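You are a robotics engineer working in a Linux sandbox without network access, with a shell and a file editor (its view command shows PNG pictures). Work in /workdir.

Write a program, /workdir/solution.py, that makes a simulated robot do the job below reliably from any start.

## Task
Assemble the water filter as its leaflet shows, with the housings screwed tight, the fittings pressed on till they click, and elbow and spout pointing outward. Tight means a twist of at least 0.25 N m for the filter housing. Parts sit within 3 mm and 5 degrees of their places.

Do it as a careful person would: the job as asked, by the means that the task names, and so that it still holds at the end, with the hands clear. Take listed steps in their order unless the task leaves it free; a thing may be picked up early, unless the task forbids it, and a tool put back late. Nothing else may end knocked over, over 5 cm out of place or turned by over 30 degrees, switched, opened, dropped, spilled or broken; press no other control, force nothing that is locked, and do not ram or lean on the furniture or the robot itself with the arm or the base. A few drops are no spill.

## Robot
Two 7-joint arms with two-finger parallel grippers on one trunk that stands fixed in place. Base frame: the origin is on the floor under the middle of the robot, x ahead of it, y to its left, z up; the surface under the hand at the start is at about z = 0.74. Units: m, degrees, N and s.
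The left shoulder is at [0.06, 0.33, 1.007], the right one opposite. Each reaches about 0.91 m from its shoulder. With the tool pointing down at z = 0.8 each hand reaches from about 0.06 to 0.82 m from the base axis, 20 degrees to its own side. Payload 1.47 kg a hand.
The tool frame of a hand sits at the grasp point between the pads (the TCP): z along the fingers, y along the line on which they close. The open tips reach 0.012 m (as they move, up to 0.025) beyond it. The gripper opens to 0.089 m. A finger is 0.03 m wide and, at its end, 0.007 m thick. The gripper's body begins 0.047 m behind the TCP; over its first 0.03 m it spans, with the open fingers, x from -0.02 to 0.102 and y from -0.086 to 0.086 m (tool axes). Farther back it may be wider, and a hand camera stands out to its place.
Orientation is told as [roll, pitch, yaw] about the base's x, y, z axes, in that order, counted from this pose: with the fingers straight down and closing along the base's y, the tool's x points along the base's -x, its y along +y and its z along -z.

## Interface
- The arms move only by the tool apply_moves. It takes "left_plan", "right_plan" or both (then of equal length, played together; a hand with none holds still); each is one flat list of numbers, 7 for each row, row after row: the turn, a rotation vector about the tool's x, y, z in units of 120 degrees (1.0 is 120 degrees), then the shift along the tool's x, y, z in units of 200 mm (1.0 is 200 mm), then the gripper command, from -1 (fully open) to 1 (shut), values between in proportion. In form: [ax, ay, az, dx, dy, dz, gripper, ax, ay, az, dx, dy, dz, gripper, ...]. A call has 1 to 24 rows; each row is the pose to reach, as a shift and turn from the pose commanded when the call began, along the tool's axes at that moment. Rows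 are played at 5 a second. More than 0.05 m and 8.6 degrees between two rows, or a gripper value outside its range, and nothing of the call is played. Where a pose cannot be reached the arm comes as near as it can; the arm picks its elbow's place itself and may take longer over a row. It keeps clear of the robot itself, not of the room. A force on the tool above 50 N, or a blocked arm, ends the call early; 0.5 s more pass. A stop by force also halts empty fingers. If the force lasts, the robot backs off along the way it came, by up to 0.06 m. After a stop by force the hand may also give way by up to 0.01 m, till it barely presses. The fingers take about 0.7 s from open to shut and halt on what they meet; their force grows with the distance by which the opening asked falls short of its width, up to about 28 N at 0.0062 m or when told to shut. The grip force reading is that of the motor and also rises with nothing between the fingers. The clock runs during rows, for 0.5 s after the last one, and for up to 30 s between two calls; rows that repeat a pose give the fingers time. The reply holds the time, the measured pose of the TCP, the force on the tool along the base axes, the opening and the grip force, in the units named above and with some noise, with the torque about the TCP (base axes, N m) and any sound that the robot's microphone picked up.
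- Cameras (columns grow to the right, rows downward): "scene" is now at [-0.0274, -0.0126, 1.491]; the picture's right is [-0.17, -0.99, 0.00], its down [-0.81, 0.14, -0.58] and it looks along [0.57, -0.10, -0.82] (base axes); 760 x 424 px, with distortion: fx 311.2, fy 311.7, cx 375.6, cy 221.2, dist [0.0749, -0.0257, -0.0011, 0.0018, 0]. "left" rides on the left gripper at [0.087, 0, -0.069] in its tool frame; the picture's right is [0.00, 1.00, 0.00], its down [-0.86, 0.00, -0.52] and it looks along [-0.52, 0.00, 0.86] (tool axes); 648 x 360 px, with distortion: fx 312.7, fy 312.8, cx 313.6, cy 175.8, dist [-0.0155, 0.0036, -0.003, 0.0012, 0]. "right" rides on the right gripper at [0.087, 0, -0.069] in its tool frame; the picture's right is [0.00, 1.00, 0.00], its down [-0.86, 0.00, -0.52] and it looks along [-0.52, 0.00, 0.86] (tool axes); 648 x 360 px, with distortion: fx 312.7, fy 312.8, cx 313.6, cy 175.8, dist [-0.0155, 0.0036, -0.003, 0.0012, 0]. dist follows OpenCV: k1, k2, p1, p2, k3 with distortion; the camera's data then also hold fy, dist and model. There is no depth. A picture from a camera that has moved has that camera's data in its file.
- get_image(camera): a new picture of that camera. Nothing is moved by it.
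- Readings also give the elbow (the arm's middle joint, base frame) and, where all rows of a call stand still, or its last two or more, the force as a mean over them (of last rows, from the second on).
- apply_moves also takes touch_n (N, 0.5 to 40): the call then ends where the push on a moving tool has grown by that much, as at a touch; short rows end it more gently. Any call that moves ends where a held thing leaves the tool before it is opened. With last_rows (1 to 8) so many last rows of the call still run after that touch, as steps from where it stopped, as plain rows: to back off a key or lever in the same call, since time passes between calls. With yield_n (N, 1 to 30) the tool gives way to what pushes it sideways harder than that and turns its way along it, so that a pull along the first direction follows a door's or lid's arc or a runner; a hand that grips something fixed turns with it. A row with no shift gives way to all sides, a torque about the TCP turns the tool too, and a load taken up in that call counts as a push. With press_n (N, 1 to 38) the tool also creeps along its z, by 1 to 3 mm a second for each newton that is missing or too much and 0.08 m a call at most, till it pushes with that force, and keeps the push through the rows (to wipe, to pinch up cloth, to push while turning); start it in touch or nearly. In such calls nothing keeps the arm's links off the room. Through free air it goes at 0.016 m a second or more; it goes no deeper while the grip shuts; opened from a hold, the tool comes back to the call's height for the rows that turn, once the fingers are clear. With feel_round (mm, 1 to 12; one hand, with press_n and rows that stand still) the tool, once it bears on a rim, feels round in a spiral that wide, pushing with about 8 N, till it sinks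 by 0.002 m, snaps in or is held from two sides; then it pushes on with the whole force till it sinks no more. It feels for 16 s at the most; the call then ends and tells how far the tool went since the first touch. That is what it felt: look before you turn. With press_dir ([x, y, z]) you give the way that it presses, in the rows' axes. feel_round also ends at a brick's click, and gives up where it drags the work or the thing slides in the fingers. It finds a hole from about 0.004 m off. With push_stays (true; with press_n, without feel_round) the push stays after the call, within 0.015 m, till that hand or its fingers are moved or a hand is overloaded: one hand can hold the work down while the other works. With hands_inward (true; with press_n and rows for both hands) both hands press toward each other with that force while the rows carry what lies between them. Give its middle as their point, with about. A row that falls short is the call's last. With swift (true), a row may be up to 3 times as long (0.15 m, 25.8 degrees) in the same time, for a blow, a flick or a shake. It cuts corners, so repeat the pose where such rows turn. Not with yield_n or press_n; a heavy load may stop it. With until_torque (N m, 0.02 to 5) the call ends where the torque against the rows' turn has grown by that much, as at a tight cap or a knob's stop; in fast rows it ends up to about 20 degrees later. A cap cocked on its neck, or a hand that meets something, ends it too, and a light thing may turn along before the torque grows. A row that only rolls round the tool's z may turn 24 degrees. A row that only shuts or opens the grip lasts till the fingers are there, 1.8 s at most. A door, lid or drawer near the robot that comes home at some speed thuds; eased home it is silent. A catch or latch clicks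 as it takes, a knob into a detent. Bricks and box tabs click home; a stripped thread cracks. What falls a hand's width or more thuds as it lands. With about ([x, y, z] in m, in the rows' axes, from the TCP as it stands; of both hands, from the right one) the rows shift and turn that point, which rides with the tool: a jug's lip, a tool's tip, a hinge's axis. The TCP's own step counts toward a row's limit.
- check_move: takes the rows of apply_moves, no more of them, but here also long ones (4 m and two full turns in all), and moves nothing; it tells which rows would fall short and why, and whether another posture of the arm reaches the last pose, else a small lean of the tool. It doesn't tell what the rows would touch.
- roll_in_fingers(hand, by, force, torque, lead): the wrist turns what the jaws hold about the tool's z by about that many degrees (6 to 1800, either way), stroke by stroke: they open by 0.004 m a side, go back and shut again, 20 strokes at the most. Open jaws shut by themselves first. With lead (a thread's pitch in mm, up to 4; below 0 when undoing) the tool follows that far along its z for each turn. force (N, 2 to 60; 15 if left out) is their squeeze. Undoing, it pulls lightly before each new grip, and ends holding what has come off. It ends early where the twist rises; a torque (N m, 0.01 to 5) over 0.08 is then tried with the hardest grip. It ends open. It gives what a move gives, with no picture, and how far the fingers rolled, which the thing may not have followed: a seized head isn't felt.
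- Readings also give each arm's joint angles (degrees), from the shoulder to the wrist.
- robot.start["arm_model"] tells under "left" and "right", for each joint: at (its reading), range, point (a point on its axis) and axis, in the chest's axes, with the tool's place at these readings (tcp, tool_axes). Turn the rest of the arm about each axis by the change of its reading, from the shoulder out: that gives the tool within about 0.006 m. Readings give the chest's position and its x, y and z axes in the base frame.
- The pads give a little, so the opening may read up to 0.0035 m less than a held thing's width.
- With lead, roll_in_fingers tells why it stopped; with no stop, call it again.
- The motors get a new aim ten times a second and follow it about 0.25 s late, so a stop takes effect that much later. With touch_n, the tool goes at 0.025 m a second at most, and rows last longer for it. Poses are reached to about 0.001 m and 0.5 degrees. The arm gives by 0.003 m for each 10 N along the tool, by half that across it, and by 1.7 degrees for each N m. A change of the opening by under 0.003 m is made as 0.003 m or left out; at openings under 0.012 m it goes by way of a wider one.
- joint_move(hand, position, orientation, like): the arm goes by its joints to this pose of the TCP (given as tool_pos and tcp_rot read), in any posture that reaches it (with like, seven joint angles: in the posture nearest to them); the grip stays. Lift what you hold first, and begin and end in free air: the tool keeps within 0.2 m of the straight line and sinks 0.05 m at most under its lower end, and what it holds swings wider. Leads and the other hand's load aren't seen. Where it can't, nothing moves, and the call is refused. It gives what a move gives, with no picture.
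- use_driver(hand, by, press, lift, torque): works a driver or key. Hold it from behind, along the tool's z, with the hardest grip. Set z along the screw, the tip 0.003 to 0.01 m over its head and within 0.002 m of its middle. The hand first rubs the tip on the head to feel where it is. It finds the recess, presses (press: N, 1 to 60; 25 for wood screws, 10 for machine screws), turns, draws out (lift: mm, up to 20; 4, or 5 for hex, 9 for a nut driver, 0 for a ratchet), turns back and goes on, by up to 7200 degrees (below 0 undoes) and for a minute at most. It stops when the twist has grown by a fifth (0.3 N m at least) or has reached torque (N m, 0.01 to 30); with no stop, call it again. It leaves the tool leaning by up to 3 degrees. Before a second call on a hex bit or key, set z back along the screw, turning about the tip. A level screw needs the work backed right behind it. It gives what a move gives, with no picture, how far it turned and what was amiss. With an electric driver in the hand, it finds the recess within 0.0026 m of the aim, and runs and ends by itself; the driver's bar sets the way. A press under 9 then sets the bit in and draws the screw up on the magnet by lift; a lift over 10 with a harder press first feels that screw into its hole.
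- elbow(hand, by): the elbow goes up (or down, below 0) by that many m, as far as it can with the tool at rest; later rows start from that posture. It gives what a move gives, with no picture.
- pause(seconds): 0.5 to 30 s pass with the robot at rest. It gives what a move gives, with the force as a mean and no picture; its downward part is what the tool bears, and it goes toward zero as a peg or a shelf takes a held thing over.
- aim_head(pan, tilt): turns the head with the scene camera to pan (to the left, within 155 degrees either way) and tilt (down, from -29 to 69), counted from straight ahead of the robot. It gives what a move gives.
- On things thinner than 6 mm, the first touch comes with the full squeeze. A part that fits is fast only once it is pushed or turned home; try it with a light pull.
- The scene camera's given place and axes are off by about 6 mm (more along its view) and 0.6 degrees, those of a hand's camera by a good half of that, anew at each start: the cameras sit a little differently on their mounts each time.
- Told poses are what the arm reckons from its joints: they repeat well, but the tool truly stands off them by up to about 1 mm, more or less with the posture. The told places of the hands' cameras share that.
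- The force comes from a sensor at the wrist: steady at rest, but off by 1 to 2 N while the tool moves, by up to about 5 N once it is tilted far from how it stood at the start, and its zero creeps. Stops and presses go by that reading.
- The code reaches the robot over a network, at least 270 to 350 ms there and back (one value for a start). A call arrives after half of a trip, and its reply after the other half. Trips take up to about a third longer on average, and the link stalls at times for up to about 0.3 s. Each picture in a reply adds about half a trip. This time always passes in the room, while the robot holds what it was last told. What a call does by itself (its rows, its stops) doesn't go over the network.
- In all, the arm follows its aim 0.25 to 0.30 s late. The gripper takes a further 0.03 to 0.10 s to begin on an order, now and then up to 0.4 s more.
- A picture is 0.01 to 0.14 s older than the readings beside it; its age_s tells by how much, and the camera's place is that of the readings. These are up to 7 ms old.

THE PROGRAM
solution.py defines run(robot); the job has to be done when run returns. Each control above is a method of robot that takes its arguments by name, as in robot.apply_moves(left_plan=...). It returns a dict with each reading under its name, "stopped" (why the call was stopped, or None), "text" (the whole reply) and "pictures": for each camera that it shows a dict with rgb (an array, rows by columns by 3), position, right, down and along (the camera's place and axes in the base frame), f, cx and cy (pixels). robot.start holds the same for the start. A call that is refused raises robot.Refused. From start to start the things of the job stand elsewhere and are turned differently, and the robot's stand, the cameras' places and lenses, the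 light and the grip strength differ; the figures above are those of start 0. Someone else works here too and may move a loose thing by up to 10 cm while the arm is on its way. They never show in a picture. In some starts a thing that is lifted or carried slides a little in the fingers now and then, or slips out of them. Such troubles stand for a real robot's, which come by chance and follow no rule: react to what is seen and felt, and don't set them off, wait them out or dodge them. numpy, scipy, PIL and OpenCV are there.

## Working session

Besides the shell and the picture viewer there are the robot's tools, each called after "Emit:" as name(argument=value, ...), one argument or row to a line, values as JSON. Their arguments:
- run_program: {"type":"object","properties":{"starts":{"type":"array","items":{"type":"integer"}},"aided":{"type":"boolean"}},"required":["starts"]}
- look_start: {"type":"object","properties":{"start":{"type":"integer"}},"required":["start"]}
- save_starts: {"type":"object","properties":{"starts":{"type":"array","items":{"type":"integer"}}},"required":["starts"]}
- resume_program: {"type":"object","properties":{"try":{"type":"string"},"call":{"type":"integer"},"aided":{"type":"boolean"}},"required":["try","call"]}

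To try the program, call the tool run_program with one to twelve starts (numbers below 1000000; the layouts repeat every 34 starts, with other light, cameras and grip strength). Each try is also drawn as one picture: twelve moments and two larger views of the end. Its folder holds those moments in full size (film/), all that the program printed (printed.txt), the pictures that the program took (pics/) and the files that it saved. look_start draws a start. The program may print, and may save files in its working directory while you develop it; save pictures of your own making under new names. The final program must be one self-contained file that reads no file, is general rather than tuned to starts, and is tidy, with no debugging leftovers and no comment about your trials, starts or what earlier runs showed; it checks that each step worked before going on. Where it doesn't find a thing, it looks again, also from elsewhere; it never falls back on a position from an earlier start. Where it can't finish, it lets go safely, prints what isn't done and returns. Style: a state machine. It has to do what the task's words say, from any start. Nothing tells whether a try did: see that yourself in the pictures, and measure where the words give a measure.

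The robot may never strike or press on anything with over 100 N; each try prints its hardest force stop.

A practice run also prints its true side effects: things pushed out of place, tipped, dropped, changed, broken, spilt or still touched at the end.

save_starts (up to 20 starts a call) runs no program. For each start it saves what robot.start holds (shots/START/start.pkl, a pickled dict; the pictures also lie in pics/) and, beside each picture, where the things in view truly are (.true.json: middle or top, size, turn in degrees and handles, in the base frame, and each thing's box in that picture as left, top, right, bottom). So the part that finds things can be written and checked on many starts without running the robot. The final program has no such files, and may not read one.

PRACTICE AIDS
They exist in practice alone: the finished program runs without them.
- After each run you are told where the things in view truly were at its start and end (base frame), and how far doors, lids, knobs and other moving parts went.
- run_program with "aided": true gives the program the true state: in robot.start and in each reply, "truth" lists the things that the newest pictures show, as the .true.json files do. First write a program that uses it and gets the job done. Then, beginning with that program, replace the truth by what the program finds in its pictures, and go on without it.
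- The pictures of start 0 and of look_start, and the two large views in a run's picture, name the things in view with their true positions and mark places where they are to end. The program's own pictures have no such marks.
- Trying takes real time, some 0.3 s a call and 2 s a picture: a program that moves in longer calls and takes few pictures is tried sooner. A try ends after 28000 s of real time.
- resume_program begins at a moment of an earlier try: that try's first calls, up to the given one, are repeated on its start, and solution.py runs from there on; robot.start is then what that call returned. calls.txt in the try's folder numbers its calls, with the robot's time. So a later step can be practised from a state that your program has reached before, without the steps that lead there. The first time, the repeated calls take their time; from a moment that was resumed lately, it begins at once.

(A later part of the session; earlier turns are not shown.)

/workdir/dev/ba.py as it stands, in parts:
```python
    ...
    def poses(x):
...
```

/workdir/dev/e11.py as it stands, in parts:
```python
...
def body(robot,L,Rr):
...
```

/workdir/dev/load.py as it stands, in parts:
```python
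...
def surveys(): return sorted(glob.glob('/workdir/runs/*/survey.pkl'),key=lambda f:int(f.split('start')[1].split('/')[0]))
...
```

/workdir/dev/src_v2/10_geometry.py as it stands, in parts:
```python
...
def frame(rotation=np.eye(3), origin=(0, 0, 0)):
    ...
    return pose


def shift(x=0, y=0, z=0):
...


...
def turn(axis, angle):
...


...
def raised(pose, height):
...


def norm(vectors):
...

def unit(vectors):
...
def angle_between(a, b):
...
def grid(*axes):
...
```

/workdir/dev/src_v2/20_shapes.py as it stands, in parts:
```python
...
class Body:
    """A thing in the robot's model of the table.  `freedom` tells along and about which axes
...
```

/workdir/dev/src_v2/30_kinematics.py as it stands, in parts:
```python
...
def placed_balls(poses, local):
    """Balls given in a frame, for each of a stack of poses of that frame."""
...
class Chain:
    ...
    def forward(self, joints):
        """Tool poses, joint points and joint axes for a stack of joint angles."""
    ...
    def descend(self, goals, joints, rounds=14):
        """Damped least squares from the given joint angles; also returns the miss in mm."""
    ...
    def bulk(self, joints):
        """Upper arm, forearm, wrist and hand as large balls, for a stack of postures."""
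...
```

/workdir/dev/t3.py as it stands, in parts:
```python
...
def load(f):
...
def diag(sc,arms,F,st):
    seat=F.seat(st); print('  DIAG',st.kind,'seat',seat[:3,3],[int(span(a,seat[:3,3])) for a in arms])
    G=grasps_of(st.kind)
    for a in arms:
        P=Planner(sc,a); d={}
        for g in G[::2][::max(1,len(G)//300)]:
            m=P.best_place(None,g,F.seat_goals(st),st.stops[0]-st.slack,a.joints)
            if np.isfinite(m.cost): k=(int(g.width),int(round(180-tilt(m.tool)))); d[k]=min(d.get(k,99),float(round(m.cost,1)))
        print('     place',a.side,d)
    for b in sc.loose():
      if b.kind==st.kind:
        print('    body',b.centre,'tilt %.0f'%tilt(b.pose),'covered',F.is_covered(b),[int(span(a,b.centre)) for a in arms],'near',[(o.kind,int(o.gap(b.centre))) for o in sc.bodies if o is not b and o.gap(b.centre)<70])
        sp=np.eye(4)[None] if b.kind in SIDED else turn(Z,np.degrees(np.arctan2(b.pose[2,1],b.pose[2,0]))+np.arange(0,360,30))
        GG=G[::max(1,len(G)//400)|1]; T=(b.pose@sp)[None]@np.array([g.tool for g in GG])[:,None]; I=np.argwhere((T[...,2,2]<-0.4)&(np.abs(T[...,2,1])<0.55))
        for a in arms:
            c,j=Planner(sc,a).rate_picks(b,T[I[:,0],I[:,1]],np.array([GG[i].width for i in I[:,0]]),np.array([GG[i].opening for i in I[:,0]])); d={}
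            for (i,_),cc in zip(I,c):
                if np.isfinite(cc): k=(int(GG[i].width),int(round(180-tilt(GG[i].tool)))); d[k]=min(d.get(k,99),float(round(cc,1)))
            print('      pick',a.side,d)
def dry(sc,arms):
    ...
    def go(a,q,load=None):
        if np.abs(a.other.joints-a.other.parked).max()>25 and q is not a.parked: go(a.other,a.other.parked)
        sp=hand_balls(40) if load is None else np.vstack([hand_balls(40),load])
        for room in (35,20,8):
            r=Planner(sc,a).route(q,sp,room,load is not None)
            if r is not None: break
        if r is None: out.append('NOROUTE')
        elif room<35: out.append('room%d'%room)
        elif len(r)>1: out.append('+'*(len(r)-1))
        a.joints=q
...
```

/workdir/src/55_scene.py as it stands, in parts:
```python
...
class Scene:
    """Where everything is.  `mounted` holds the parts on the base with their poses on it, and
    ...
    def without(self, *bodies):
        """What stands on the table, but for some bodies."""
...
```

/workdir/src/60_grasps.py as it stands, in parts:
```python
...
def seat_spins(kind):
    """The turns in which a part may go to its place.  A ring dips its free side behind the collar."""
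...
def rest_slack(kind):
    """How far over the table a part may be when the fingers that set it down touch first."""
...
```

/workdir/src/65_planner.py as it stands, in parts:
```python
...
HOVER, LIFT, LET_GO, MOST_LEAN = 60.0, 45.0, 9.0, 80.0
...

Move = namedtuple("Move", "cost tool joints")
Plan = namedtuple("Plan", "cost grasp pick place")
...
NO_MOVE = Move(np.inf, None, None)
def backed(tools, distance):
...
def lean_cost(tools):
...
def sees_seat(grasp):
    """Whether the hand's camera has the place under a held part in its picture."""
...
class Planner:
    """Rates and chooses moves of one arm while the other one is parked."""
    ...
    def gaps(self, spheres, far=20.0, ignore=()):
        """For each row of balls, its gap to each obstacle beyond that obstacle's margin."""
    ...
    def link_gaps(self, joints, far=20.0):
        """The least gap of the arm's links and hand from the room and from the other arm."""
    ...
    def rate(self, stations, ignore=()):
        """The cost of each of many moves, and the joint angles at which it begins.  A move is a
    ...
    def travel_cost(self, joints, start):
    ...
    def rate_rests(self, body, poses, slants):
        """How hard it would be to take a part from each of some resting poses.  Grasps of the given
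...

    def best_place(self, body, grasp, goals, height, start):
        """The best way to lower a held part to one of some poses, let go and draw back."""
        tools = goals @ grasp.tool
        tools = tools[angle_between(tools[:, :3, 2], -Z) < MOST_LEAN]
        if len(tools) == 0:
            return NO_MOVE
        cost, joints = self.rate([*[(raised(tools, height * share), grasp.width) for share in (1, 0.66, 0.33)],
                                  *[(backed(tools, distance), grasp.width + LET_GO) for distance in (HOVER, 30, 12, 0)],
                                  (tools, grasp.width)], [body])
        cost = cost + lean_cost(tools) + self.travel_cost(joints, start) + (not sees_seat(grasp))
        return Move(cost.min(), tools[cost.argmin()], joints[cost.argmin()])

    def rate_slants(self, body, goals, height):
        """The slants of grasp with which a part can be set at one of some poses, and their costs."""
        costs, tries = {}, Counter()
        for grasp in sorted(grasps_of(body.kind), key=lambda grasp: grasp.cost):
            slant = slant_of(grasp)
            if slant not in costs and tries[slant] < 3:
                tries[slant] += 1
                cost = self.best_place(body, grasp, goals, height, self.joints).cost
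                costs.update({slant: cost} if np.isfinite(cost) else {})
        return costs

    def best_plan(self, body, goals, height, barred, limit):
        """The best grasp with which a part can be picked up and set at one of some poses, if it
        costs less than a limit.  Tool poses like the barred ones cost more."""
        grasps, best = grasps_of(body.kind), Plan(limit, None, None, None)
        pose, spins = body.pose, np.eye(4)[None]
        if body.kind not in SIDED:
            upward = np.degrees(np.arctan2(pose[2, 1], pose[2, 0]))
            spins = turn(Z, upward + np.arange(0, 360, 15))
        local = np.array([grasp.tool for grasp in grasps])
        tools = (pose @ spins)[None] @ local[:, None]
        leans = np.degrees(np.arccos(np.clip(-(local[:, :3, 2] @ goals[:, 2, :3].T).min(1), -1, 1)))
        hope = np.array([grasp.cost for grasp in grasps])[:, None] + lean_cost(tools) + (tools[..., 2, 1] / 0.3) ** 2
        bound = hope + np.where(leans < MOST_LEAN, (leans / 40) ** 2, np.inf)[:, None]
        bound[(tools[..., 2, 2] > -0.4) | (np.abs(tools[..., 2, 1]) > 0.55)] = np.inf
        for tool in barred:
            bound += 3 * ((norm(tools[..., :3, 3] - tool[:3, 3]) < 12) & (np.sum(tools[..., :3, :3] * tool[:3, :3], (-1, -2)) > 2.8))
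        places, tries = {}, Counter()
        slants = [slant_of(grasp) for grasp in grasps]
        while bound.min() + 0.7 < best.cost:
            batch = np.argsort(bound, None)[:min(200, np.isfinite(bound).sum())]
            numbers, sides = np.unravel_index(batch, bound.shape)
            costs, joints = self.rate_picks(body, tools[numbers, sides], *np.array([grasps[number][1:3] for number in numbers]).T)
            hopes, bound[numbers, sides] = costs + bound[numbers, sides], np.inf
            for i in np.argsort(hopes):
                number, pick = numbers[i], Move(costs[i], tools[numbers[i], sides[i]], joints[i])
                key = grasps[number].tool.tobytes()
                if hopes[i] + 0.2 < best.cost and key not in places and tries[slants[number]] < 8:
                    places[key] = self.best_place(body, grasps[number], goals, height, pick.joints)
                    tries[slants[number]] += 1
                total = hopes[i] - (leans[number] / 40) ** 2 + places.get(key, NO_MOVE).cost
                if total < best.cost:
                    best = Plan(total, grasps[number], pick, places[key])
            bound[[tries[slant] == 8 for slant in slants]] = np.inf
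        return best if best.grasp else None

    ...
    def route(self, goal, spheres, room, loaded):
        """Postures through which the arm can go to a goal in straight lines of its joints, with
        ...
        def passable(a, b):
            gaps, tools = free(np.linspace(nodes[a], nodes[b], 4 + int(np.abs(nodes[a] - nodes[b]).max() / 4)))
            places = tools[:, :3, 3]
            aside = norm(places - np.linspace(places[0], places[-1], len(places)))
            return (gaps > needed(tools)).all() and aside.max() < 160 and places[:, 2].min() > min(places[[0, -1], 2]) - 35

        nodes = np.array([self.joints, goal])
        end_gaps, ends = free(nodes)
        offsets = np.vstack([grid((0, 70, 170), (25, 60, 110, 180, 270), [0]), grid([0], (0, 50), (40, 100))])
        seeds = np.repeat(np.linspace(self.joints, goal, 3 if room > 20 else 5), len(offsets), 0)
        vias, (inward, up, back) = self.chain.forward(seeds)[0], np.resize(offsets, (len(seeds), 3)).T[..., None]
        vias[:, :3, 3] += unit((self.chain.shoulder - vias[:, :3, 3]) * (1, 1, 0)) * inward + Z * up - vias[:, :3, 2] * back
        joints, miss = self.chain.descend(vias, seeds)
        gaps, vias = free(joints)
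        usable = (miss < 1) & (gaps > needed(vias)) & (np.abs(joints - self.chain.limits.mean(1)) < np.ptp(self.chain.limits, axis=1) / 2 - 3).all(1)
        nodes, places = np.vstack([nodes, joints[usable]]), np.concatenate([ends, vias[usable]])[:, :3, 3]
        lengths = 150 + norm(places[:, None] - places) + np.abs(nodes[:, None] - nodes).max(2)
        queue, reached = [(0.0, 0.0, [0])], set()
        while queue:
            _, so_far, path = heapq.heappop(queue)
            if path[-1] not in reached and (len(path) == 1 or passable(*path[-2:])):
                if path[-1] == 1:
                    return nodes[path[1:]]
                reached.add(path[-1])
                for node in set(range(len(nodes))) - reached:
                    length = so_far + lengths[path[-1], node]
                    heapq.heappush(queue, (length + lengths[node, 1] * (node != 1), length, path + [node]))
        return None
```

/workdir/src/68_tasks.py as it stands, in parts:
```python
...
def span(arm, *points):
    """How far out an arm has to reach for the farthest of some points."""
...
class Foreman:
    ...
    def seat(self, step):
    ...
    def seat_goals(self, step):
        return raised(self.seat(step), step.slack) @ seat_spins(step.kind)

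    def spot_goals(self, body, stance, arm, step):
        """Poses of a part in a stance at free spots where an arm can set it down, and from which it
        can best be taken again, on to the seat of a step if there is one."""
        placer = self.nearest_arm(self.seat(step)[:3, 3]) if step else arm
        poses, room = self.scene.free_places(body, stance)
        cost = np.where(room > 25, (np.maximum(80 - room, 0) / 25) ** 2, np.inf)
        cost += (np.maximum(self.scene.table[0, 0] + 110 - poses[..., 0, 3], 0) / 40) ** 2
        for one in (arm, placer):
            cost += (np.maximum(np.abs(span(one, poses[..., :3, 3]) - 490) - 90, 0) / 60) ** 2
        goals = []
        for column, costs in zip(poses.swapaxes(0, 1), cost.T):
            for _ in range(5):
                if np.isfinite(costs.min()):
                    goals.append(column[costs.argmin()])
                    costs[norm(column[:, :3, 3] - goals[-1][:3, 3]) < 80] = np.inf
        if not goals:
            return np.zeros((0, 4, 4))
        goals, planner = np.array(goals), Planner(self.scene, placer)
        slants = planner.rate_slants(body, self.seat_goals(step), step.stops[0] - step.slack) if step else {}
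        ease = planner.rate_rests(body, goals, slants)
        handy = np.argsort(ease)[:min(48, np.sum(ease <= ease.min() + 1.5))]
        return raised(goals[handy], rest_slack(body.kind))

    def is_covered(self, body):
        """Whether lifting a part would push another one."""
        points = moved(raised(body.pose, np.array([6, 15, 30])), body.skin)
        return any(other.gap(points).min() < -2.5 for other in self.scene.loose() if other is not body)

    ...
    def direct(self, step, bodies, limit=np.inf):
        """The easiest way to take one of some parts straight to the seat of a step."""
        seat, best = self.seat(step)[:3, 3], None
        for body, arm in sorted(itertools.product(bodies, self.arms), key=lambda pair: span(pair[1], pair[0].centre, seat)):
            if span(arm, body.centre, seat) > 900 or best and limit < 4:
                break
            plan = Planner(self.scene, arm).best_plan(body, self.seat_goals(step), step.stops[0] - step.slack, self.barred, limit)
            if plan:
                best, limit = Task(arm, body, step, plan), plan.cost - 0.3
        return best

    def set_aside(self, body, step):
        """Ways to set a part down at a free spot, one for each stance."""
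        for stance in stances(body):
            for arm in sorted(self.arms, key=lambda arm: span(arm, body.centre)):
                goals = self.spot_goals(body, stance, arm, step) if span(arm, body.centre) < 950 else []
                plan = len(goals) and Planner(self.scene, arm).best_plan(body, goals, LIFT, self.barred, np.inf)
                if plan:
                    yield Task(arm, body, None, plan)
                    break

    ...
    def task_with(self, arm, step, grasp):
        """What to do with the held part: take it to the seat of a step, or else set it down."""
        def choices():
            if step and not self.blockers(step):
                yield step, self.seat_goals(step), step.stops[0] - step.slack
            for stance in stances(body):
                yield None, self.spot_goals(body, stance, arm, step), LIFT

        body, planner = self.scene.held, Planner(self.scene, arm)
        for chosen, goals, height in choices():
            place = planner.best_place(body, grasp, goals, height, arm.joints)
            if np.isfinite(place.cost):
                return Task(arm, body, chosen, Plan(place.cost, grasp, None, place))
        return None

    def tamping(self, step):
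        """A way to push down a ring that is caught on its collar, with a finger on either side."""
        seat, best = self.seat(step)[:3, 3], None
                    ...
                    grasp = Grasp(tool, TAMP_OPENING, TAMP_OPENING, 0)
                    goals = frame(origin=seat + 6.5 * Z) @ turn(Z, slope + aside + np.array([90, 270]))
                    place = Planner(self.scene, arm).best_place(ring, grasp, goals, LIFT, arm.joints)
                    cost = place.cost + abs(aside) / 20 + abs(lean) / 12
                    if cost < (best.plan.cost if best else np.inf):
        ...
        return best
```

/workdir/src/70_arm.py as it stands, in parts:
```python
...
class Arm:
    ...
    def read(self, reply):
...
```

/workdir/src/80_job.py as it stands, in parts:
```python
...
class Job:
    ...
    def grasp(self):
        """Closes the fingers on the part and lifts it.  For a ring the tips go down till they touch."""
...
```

```bash
cd /workdir; cat > dev/ed.py <<'EOF'
def sub(path, old, new, count=1):
    path='/workdir/'+path if not path.startswith('/') else path
    s=open(path).read()
    assert s.count(old)>=1, (path, old[:60])
    assert count!=1 or s.count(old)==1, (path, old[:60], s.count(old))
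    open(path,'w').write(s.replace(old,new))
def between(path,a,b,new):
    path='/workdir/'+path if not path.startswith('/') else path
    s=open(path).read(); i=s.index(a); j=s.index(b,i) if b else len(s)
    open(path,'w').write(s[:i]+new+s[j:])
EOF
python - <<'EOF'
exec(open('/workdir/dev/ed.py').read())
p='src/65_planner.py'
sub(p,'''Move = namedtuple(''','''Goals = namedtuple("Goals", "poses costs height")  # poses for a part, and from how high it is lowered
Move = namedtuple(''')
between(p,'    def best_place','    def rate_slants','''    def best_place(self, body, grasp, goals, start):
        """The best way to lower a held part to one of some goals, let go and draw back."""
        tools = goals.poses @ grasp.tool
        upright = angle_between(tools[:, :3, 2], -Z) < MOST_LEAN
        if not upright.any():
            return NO_MOVE
        tools, extra = tools[upright], np.broadcast_to(goals.costs, len(upright))[upright] + (not sees_seat(grasp))
        cost, joints = self.rate([*[(raised(tools, goals.height * share), grasp.width) for share in (1, 0.66, 0.33)],
                                  *[(backed(tools, distance), grasp.width + LET_GO) for distance in (HOVER, 30, 12, 0)],
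                                  (tools, grasp.width)], [body])
        cost = cost + extra + lean_cost(tools) + self.travel_cost(joints, start)
        return Move(cost.min(), tools[cost.argmin()], joints[cost.argmin()])

''')
sub(p,'def rate_slants(self, body, goals, height):','def rate_slants(self, body, goals):')
sub(p,'set at one of some poses, and their costs','set at one of some goals, and their costs')
sub(p,'self.best_place(body, grasp, goals, height, self.joints)','self.best_place(body, grasp, goals, self.joints)')
sub(p,'def best_plan(self, body, goals, height, barred, limit):','def best_plan(self, body, goals, barred, limit):')
sub(p,'picked up and set at one of some poses, if it','picked up and set at one of some goals, if it')
sub(p,'goals[:, 2, :3].T','goals.poses[:, 2, :3].T')
sub(p,'grasps[number], goals, height, pick.joints','grasps[number], goals, pick.joints')
p='src/68_tasks.py'
sub(p,'''        return raised(self.seat(step), step.slack) @ seat_spins(step.kind)''','''        return Goals(raised(self.seat(step), step.slack) @ seat_spins(step.kind), 0.0, step.stops[0] - step.slack)''')
between(p,'        if not goals:','    def is_covered','''        goals, planner = np.reshape(goals, (-1, 4, 4)), Planner(self.scene, placer)
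        ease = np.minimum(planner.rate_rests(body, goals, planner.rate_slants(body, self.seat_goals(step)) if step else {}), 30)
        return Goals(raised(goals, rest_slack(body.kind)), np.sqrt(1 + ease - ease.min(initial=30)) - 1, LIFT)

''')
sub(p,'self.seat_goals(step), step.stops[0] - step.slack, self.barred','self.seat_goals(step), self.barred')
sub(p,'''                goals = self.spot_goals(body, stance, arm, step) if span(arm, body.centre) < 950 else []
                plan = len(goals) and Planner(self.scene, arm).best_plan(body, goals, LIFT, self.barred, np.inf)
''','''                plan = span(arm, body.centre) < 950 and Planner(self.scene, arm).best_plan(
                    body, self.spot_goals(body, stance, arm, step), self.barred, np.inf)
''')
sub(p,'yield step, self.seat_goals(step), step.stops[0] - step.slack','yield step, self.seat_goals(step)')
sub(p,'yield None, self.spot_goals(body, stance, arm, step), LIFT','yield None, self.spot_goals(body, stance, arm, step)')
sub(p,'for chosen, goals, height in choices():','for chosen, goals in choices():')
sub(p,'grasp, goals, height, arm.joints','grasp, goals, arm.joints')
sub(p,'''                    goals = frame(origin=seat + 6.5 * Z) @ turn(Z, slope + aside + np.array([90, 270]))
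                    place = Planner(self.scene, arm).best_place(ring, grasp, goals, LIFT, arm.joints)
''','''                    poses = frame(origin=seat + 6.5 * Z) @ turn(Z, slope + aside + np.array([90, 270]))
                    place = Planner(self.scene, arm).best_place(ring, grasp, Goals(poses, 0.0, LIFT), arm.joints)
''')
sub('src/65_planner.py','(local[:, :3, 2] @ goals.poses[:, 2, :3].T).min(1)','(local[:, :3, 2] @ goals.poses[:, 2, :3].T).min(1, initial=1)')
sub('dev/t3.py','F.seat_goals(st),st.stops[0]-st.slack,a.joints','F.seat_goals(st),a.joints')
sub('dev/t3.py',"if r is None: out.append('NOROUTE')","if r is None: out.append('NOROUTE'); pickle.dump((sc.table,[(b.kind,b.pose) for b in sc.without()],a.side,a.joints,q,sp,load is not None),open('/tmp/noroute%d.pkl'%np.random.randint(1000),'wb'))")
EOF
rm -f /tmp/noroute*; export OMP_NUM_THREADS=1 OPENBLAS_NUM_THREADS=1; (python dev/t3.py 0 > /tmp/d0.txt 2>&1 &  python dev/t3.py 1 > /tmp/d1.txt 2>&1; wait); cat /tmp/d0.txt /tmp/d1.txt | sed -E 's/(ring|resi|carb|sedi|plug):[lr][0-9./]+ //g; s/\+ //g'
```

```text
34 room20 +hous:l4.2/28/59[1.1/0/180] +hous:r4.3/59/30[1.1/0/180] +hous:r6.6/21/74[1.1/0/180] +knob:r3.9/14/14 gaug:r2.1/14/14 spou:r1.2/0/0(9s) >>elbo:r9.5/30/59^0(11s) elbo:r2.6/14/14 47s
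36 +hous:r5.8/44/45[6.1/24/60] hous:r5.9/27/59[1.6/0/180] >>hous:r2.4/3/0^89(11s) +room20 hous:r4.2/59/30[1.1/0/180] room20 knob:r2.8/14/14 gaug:r1.8/0/0 +spou:r2.4/29/30 elbo:XXX 44s
38 hous:r4.3/28/59[1.9/0/180] hous:r1.3/14/14[1.1/0/180] hous:r5.2/32/59[1.1/0/180] knob:r1.9/0/0 +gaug:r1.5/0/0 spou:r1.1/0/0 +>>elbo:r7.6/13/15^89(8s) >>elbo:l6.9/59/30^0(5s) elbo:l1.9/14/14 26s
40 hous:r5.8/8/75[1.6/0/180](5s) +NOROUTE >>hous:r7.9/19/74^0(7s) hous:r1.3/14/14[1.1/0/180] >>hous:r3.0/13/15^89(10s) hous:l4.2/30/59[1.1/0/180] knob:r2.5/0/0 +gaug:r1.4/0/0 spou:r1.1/1/0 +room20 >>elbo:r7.5/41/30^0(5s) elbo:l1.9/14/14 41s
42 hous:r1.3/14/14[1.1/0/180] hous:r5.0/56/30[1.1/0/180] ++hous:r6.2/21/74[1.1/0/180] NOROUTE +knob:r1.9/0/0 +gaug:r1.5/0/0 +spou:r1.1/1/0 +room20 >>elbo:r6.5/4/0^89(17s) room20 >>elbo:r8.2/30/59^0(7s) room20 room20 elbo:l2.3/14/14 38s
44 hous:r5.6/32/59[1.1/0/180] +hous:r5.5/43/45[1.1/0/180] hous:r6.3/33/59[1.1/0/180] +gaug:r1.6/0/0 ++knob:r1.8/0/0 ++>>elbo:r6.7/10/15^89(15s) ++>>elbo:r7.1/59/30^0(6s) ++elbo:l3.1/14/14 +spou:r0.9/0/0 37s
35 room20 hous:r6.0/30/59[1.1/0/180] +++++hous:r7.0/22/74[1.1/0/180] NOROUTE +>>hous:r8.0/30/0^89(9s) +hous:r4.0/30/59[1.1/0/180] +knob:r2.1/0/0 +gaug:r1.7/0/0 +spou:r2.1/14/14(9s) >>elbo:r3.7/7/15^89(17s) >>elbo:r7.1/59/30^0(6s) ++elbo:r2.0/14/14 69s
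37 hous:r4.9/40/45[1.1/0/180] >>hous:r9.8/31/74^0(14s) +hous:l1.0/0/0[1.1/0/180] room8 room20 >>hous:r14.6/40/59^0(9s) +hous:l1.0/0/0[1.1/0/180] +gaug:r2.9/30/30 +++knob:l2.0/0/0 >>elbo:r12.1/28/59^0(5s) +elbo:l2.0/14/14 room20 spou:r0.9/0/0 51s
39 ++hous:r5.2/32/59[1.1/0/180] hous:r1.0/0/0[1.1/0/180] hous:r6.4/17/74[1.1/0/180] +gaug:r1.8/0/0 +knob:r2.9/14/14 +>>elbo:r8.1/43/45^0(6s) +elbo:r2.1/14/14 spou:r1.0/0/0 19s
41 hous:r1.0/0/0[1.1/0/180] room20 hous:r5.4/32/59[1.1/0/180] hous:r6.6/38/59[1.1/0/180] +gaug:r1.9/0/0 ++knob:r2.2/0/0 +>>elbo:r5.6/5/0^89(13s) +++>>elbo:r7.4/59/30^0(6s) room20 +elbo:l3.3/14/14 +spou:r0.9/0/0 37s
43 +hous:r6.2/15/74[1.1/0/180] room20 hous:r6.5/16/75[1.1/0/180] ++hous:r6.1/23/59[1.1/0/180] +knob:r2.4/0/0 gaug:r2.1/0/0 spou:r1.2/0/0 room20 >>elbo:r8.4/31/59^0(5s) elbo:l2.2/14/14 24s
45 +hous:r1.3/14/14[1.1/0/180] hous:r4.3/42/45[1.1/0/180] hous:r7.1/35/59[1.1/0/180] room20 +gaug:r1.8/0/0 ++knob:r3.6/14/14 >>elbo:r8.7/29/59^0(5s) elbo:r2.1/14/14 +room20 spou:r0.9/0/0 28s
```

```bash
cd /workdir; cat > /tmp/r2.py <<'EOF'
exec(open('/workdir/dev/t3.py').read())
sc0,arms=load(surveys()[0])
for f in glob.glob('/tmp/noroute*.pkl'):
    table,bodies,side,j,q,sp,loaded=pickle.load(open(f,'rb'))
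    sc=Scene(table); sc.bodies=[Body(k,p) for k,p in bodies]; a=[x for x in arms if x.side==side][0]; a.joints=j
    P=Planner(sc,a); T=a.chain.forward(np.array([j,q]))[0]
    print(side,loaded,j,q,T[:,:3,3],T[:,:3,2],P.gaps(placed_balls(T,sp),35).min(1),P.link_gaps(np.array([j,q]),35))
    J=np.linspace(j,q,12); T=a.chain.forward(J)[0]; print(np.c_[T[:,:3,3],P.gaps(placed_balls(T,sp),35).min(1),P.link_gaps(J,35)].T)
EOF
python /tmp/r2.py
```

```text
right False [ 64.   49.3   0.   85.1 -80.8  77.9 133.2] [ 11.7  40.9   0.   79.8  -0.   59.2 108.7] [[ 531.5  129.9  859.4]
 [ 688.5 -199.6  838.6]] [[ 0.9 -0.4 -0.3]
 [ 0.   0.  -1. ]] [18.9 26.1] [ 9.1 35. ]
[[ 531.5  554.5  572.2  585.8  596.9  606.8  616.6  627.4  639.8  654.2  670.5  688.5]
 [ 129.9   86.4   46.     9.2  -23.8  -53.2  -79.5 -103.6 -126.4 -149.2 -173.2 -199.6]
 [ 859.4  846.5  834.8  824.6  816.5  810.7  807.5  807.4  810.3  816.5  825.9  838.6]
 [  18.9  -20.5  -16.6  -26.2  -34.7  -45.7  -34.3  -37.4  -36.3  -17.3   21.7   26.1]
 [   9.1   29.9   35.    35.    35.    29.3   35.    35.    35.    35.    35.    35. ]]
right False [ 63.4  53.6   0.   82.6 -71.5  86.8 137.2] [-12.5  56.3   0.   60.6 -33.1  51.2 -16.1] [[ 519.1   73.5  827.1]
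 [ 774.5 -568.8  834.6]] [[ 0.8 -0.6 -0.3]
 [ 0.2 -0.5 -0.9]] [13.7 27.6] [12.2 35. ]
[[ 519.1  562.1  601.3  637.1  669.5  698.5  723.9  745.2  761.8  772.9  777.5  774.5]
 [  73.5   30.5  -15.2  -63.7 -115.  -169.4 -227.  -288.2 -353.  -421.6 -493.7 -568.8]
 [ 827.1  817.3  809.1  802.6  798.1  795.8  795.8  798.3  803.4  811.1  821.5  834.6]
 [  13.7  -17.5  -40.6  -56.   -42.9   -7.4   -3.5  -28.2  -22.4   35.    35.    27.6]
 [  12.2   35.    35.     6.3  -34.7   -8.1   17.2   35.    35.    35.    35.    35. ]]
right True [ 5.1 37.8  0.  85.6 15.9 70.6 92.1] [ 61.7  53.9   0.   81.1 -56.6 100.2 142.3] [[ 621.4 -222.4  831.8]
 [ 479.3   -2.5  827.6]] [[-0.2  0.2 -0.9]
 [ 0.5 -0.8 -0.3]] [ 2.3 35. ] [35. 19.]
[[ 621.4  596.8  573.8  553.6  536.7  523.3  513.3  506.   500.3  495.   488.6  479.3]
 [-222.4 -197.4 -177.3 -161.2 -147.3 -134.3 -120.7 -104.9  -85.8  -62.6  -34.9   -2.5]
 [ 831.8  815.3  802.   792.   785.6  782.5  782.9  786.5  793.1  802.4  814.1  827.6]
 [   2.3  -21.9   -1.8   -8.8   -8.5  -13.3  -13.7   -9.7   -1.6   10.4   25.8   35. ]
 [  35.    35.    35.    35.    35.    18.    28.5   35.    35.    35.    35.    19. ]]
```

```bash
cd /workdir; python - <<'EOF'
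exec(open('/workdir/dev/ed.py').read())
p='src/65_planner.py'
between(p,'        offsets = np.vstack([grid((0, 70, 170)','        joints, miss = self.chain.descend(vias, seeds)','''        shares, inward, up, aside = np.vstack([grid((0, 0.5, 1), (0, 70, 170), (25, 60, 110, 180, 270), [0]),
                                               np.random.default_rng(room).uniform((-0.3, -20, 0, -90), (1.3, 160, 220, 90), (2400 // room, 4))]).T[..., None]
        seeds = self.joints + np.clip(shares, 0, 1) * (goal - self.joints)
        vias = self.chain.forward(seeds)[0]
        home = unit((self.chain.shoulder - vias[:, :3, 3]) * (1, 1, 0))
        vias[:, :3, 3] += home * inward + Z * up + np.cross(Z, home) * aside
''')
sub(p,'''        while queue:
            _, so_far''','''        for _ in range(6000):
            if not queue:
                break
            _, so_far''')
EOF
cat > /tmp/r2.py <<'EOF'
exec(open('/workdir/dev/t3.py').read())
sc0,arms=load(surveys()[0])
for f in glob.glob('/tmp/noroute*.pkl'):
    table,bodies,side,j,q,sp,loaded=pickle.load(open(f,'rb'))
    sc=Scene(table); sc.bodies=[Body(k,p) for k,p in bodies]; a=[x for x in arms if x.side==side][0]; a.joints=j
    P=Planner(sc,a)
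    for room in (35,20,8):
        t=time.time(); r=P.route(q,sp,room,loaded); print(room,None if r is None else a.chain.forward(r)[0][:,:3,3].round().tolist(),'%.1f s'%(time.time()-t))
EOF
python /tmp/r2.py
```

```text
35 None 0.5 s
20 None 0.8 s
8 None 1.4 s
35 None 0.9 s
20 None 1.1 s
8 None 3.0 s
35 None 0.2 s
20 None 0.4 s
8 None 0.9 s
```

```bash
cd /workdir; cat > /tmp/r2.py <<'EOF'
exec(open('/workdir/dev/t3.py').read())
sc0,arms=load(surveys()[0])
for f in glob.glob('/tmp/noroute*.pkl'):
    table,bodies,side,j,q,sp,loaded=pickle.load(open(f,'rb'))
    sc=Scene(table); sc.bodies=[Body(k,p) for k,p in bodies]; a=[x for x in arms if x.side==side][0]; a.joints=j
    P=Planner(sc,a)
    e=q if loaded else j
    T=a.chain.forward(e)[0][0]
    for off in ((0,0,25),(0,0,60),(0,0,110),(-30,0,0),(-30,-30,30),(0,-60,60),(0,-100,110)):
        v,miss=a.chain.descend((shift(*off)@T)[None],e); J=np.linspace(e,v[0],6); t=a.chain.forward(J)[0]
        print(off,v[0],miss,P.gaps(placed_balls(t,sp),35).min(1),P.link_gaps(J,35))
    own=a.chain.bulk(e)[0]; print(own[:,:3].round()[[3,6,9,11,13,14,16]].tolist()); print(P.gaps(own[None,4:14],45)); print((norm(own[:,None,:3]-P.other[:,:3])-own[:,None,3]-P.other[:,3]).min(1))
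EOF
python /tmp/r2.py
```

```text
(0, 0, 25) [ 64.1  46.4   0.   86.  -80.3  78.3 131.2] [0.] [18.9 18.9 17.5 16.9 16.9 16.9] [9.1 8.4 7.7 6.9 6.2 5.5]
(0, 0, 60) [ 64.1  42.7   0.   86.8 -79.7  78.8 128.2] [0.] [18.9 17.  16.6 16.6 19.  22.1] [9.1 7.4 5.7 4.  2.2 0.3]
(0, 0, 110) [ 64.3  38.    0.   86.8 -78.7  79.8 123.5] [0.] [18.9 16.2 17.5 22.7 29.7 35. ] [ 9.1  6.2  3.2 -0.1 -3.4 -7. ]
(-30, 0, 0) [ 66.8  47.2   0.   88.7 -79.1  79.6 135. ] [0.] [18.9 23.2 27.7 32.4 35.  35. ] [ 9.1  5.9  2.8 -0.3 -3.5 -6.6]
(-30, -30, 30) [ 65.5  39.1   0.   97.4 -80.2  78.6 135.5] [0.] [18.9 19.2 19.1 21.7 24.9 29.1] [  9.1   5.3   1.4  -2.6  -6.7 -10.8]
(0, -60, 60) [ 61.   33.6   0.  101.6 -83.   75.7 133.6] [0.] [18.9  8.7  1.7 -1.4  0.6  7.5] [ 9.1  8.   6.4  4.3  1.6 -0.6]
(0, -100, 110) [ 58.7  22.7   0.  110.1 -83.9  74.3 130.9] [0.] [18.9  3.3 -2.3  4.1 25.9 35. ] [ 9.1  7.2  3.7 -0.  -0.2  4.5]
[[172.0, -99.0, 1158.0], [228.0, 15.0, 1141.0], [273.0, 108.0, 1041.0], [303.0, 169.0, 974.0], [313.0, 225.0, 923.0], [382.0, 195.0, 913.0], [521.0, 135.0, 894.0]]
[[45.  45.  19.1]]
[462.6 409.9 362.8 322.9 300.2 265.6 227.3 210.  185.1 165.7 152.8 147.3 141.6 142.9 144.9 199.9 261.1]
(0, 0, 25) [ 63.5  50.5   0.   83.9 -71.4  87.5 135.5] [0.] [13.7 13.8 13.8 13.8 13.8 13.7] [12.2 13.4 14.6 14.6 13.8 13.1]
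(0, 0, 60) [ 63.6  46.5   0.   85.1 -71.2  88.4 132.9] [0.] [13.7 13.7 13.6 13.6 11.7 11.7] [12.2 15.  13.4 11.6  9.7  7.8]
(0, 0, 110) [ 63.8  41.4   0.   85.8 -71.   90.  128.7] [0.] [13.7 13.3 11.3 11.  15.6 21. ] [12.2 13.8 10.7  7.4  3.9  0.1]
(-30, 0, 0) [ 66.1  51.4   0.   86.5 -69.6  88.  139.4] [0.] [13.7 16.5 19.9 23.6 27.7 29.8] [12.2 10.6  9.2  7.5  4.4  1.3]
(-30, -30, 30) [ 64.7  43.2   0.   95.7 -70.7  86.8 140. ] [0.] [13.7 11.8 11.1 11.9 13.3 16.4] [12.2 13.2  9.6  5.8  2.  -1.9]
(0, -60, 60) [ 60.3  37.5   0.  100.2 -73.8  84.4 138.1] [0.] [ 13.7   3.5  -6.3 -12.9 -13.9  -9.6] [12.2 16.1 14.9 13.2 10.9  8.1]
(0, -100, 110) [ 58.   26.4   0.  109.5 -75.3  83.3 135.9] [0.] [ 13.7  -2.6 -13.5 -13.1   1.8  16.7] [12.2 15.5 12.8  8.4  5.3  6.2]
[[180.0, -91.0, 1139.0], [237.0, 22.0, 1118.0], [281.0, 111.0, 1014.0], [311.0, 171.0, 945.0], [331.0, 220.0, 891.0], [391.0, 174.0, 881.0], [510.0, 81.0, 861.0]]
[[45.  45.  22.2]]
[461.  406.4 357.  314.6 292.9 259.7 221.  207.7 187.5 173.2 165.8 165.6 167.2 175.2 184.  243.1 306.9]
(0, 0, 25) [ 61.8  50.9   0.   82.2 -56.8 101.3 140.8] [0.] [35. 35. 35. 35. 35. 35.] [19.  20.  21.  22.1 22.1 21.3]
(0, 0, 60) [ 62.   47.    0.   83.2 -57.2 103.  138.4] [0.] [35. 35. 35. 35. 35. 35.] [19.  21.3 21.6 19.7 17.7 15.7]
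(0, 0, 110) [ 62.3  42.1   0.   83.5 -58.  105.6 134.4] [0.] [35. 35. 35. 35. 35. 35.] [19.  22.1 18.7 15.2 11.5  7.6]
(-30, 0, 0) [ 64.2  51.5   0.   85.3 -54.3 100.6 144.9] [0.] [35. 35. 35. 35. 35. 35.] [19.  17.5 16.1 14.8 13.3 10.3]
(-30, -30, 30) [ 62.8  43.3   0.   94.5 -55.3  99.2 145.2] [0.] [35. 35. 35. 35. 35. 35.] [19.  21.3 18.2 14.5 10.7  6.8]
(0, -60, 60) [ 58.5  37.9   0.   98.8 -58.8  97.4 142.6] [0.] [35. 35. 35. 35. 35. 35.] [19.  24.5 23.2 21.4 18.9 16.1]
(0, -100, 110) [ 56.2  26.9   0.  107.9 -60.8  96.9 140.1] [0.] [35. 35. 35. 35. 35. 35.] [19.  23.8 20.8 16.3 13.1 13.3]
[[187.0, -94.0, 1137.0], [247.0, 18.0, 1119.0], [296.0, 108.0, 1017.0], [328.0, 167.0, 950.0], [360.0, 204.0, 892.0], [398.0, 139.0, 882.0], [474.0, 8.0, 862.0]]
[[45. 45. 29.]]
[462.  408.5 360.5 319.7 299.5 262.7 224.7 211.3 190.9 176.4 168.7 168.2 176.8 191.4 208.1 272.7 340.5]
```

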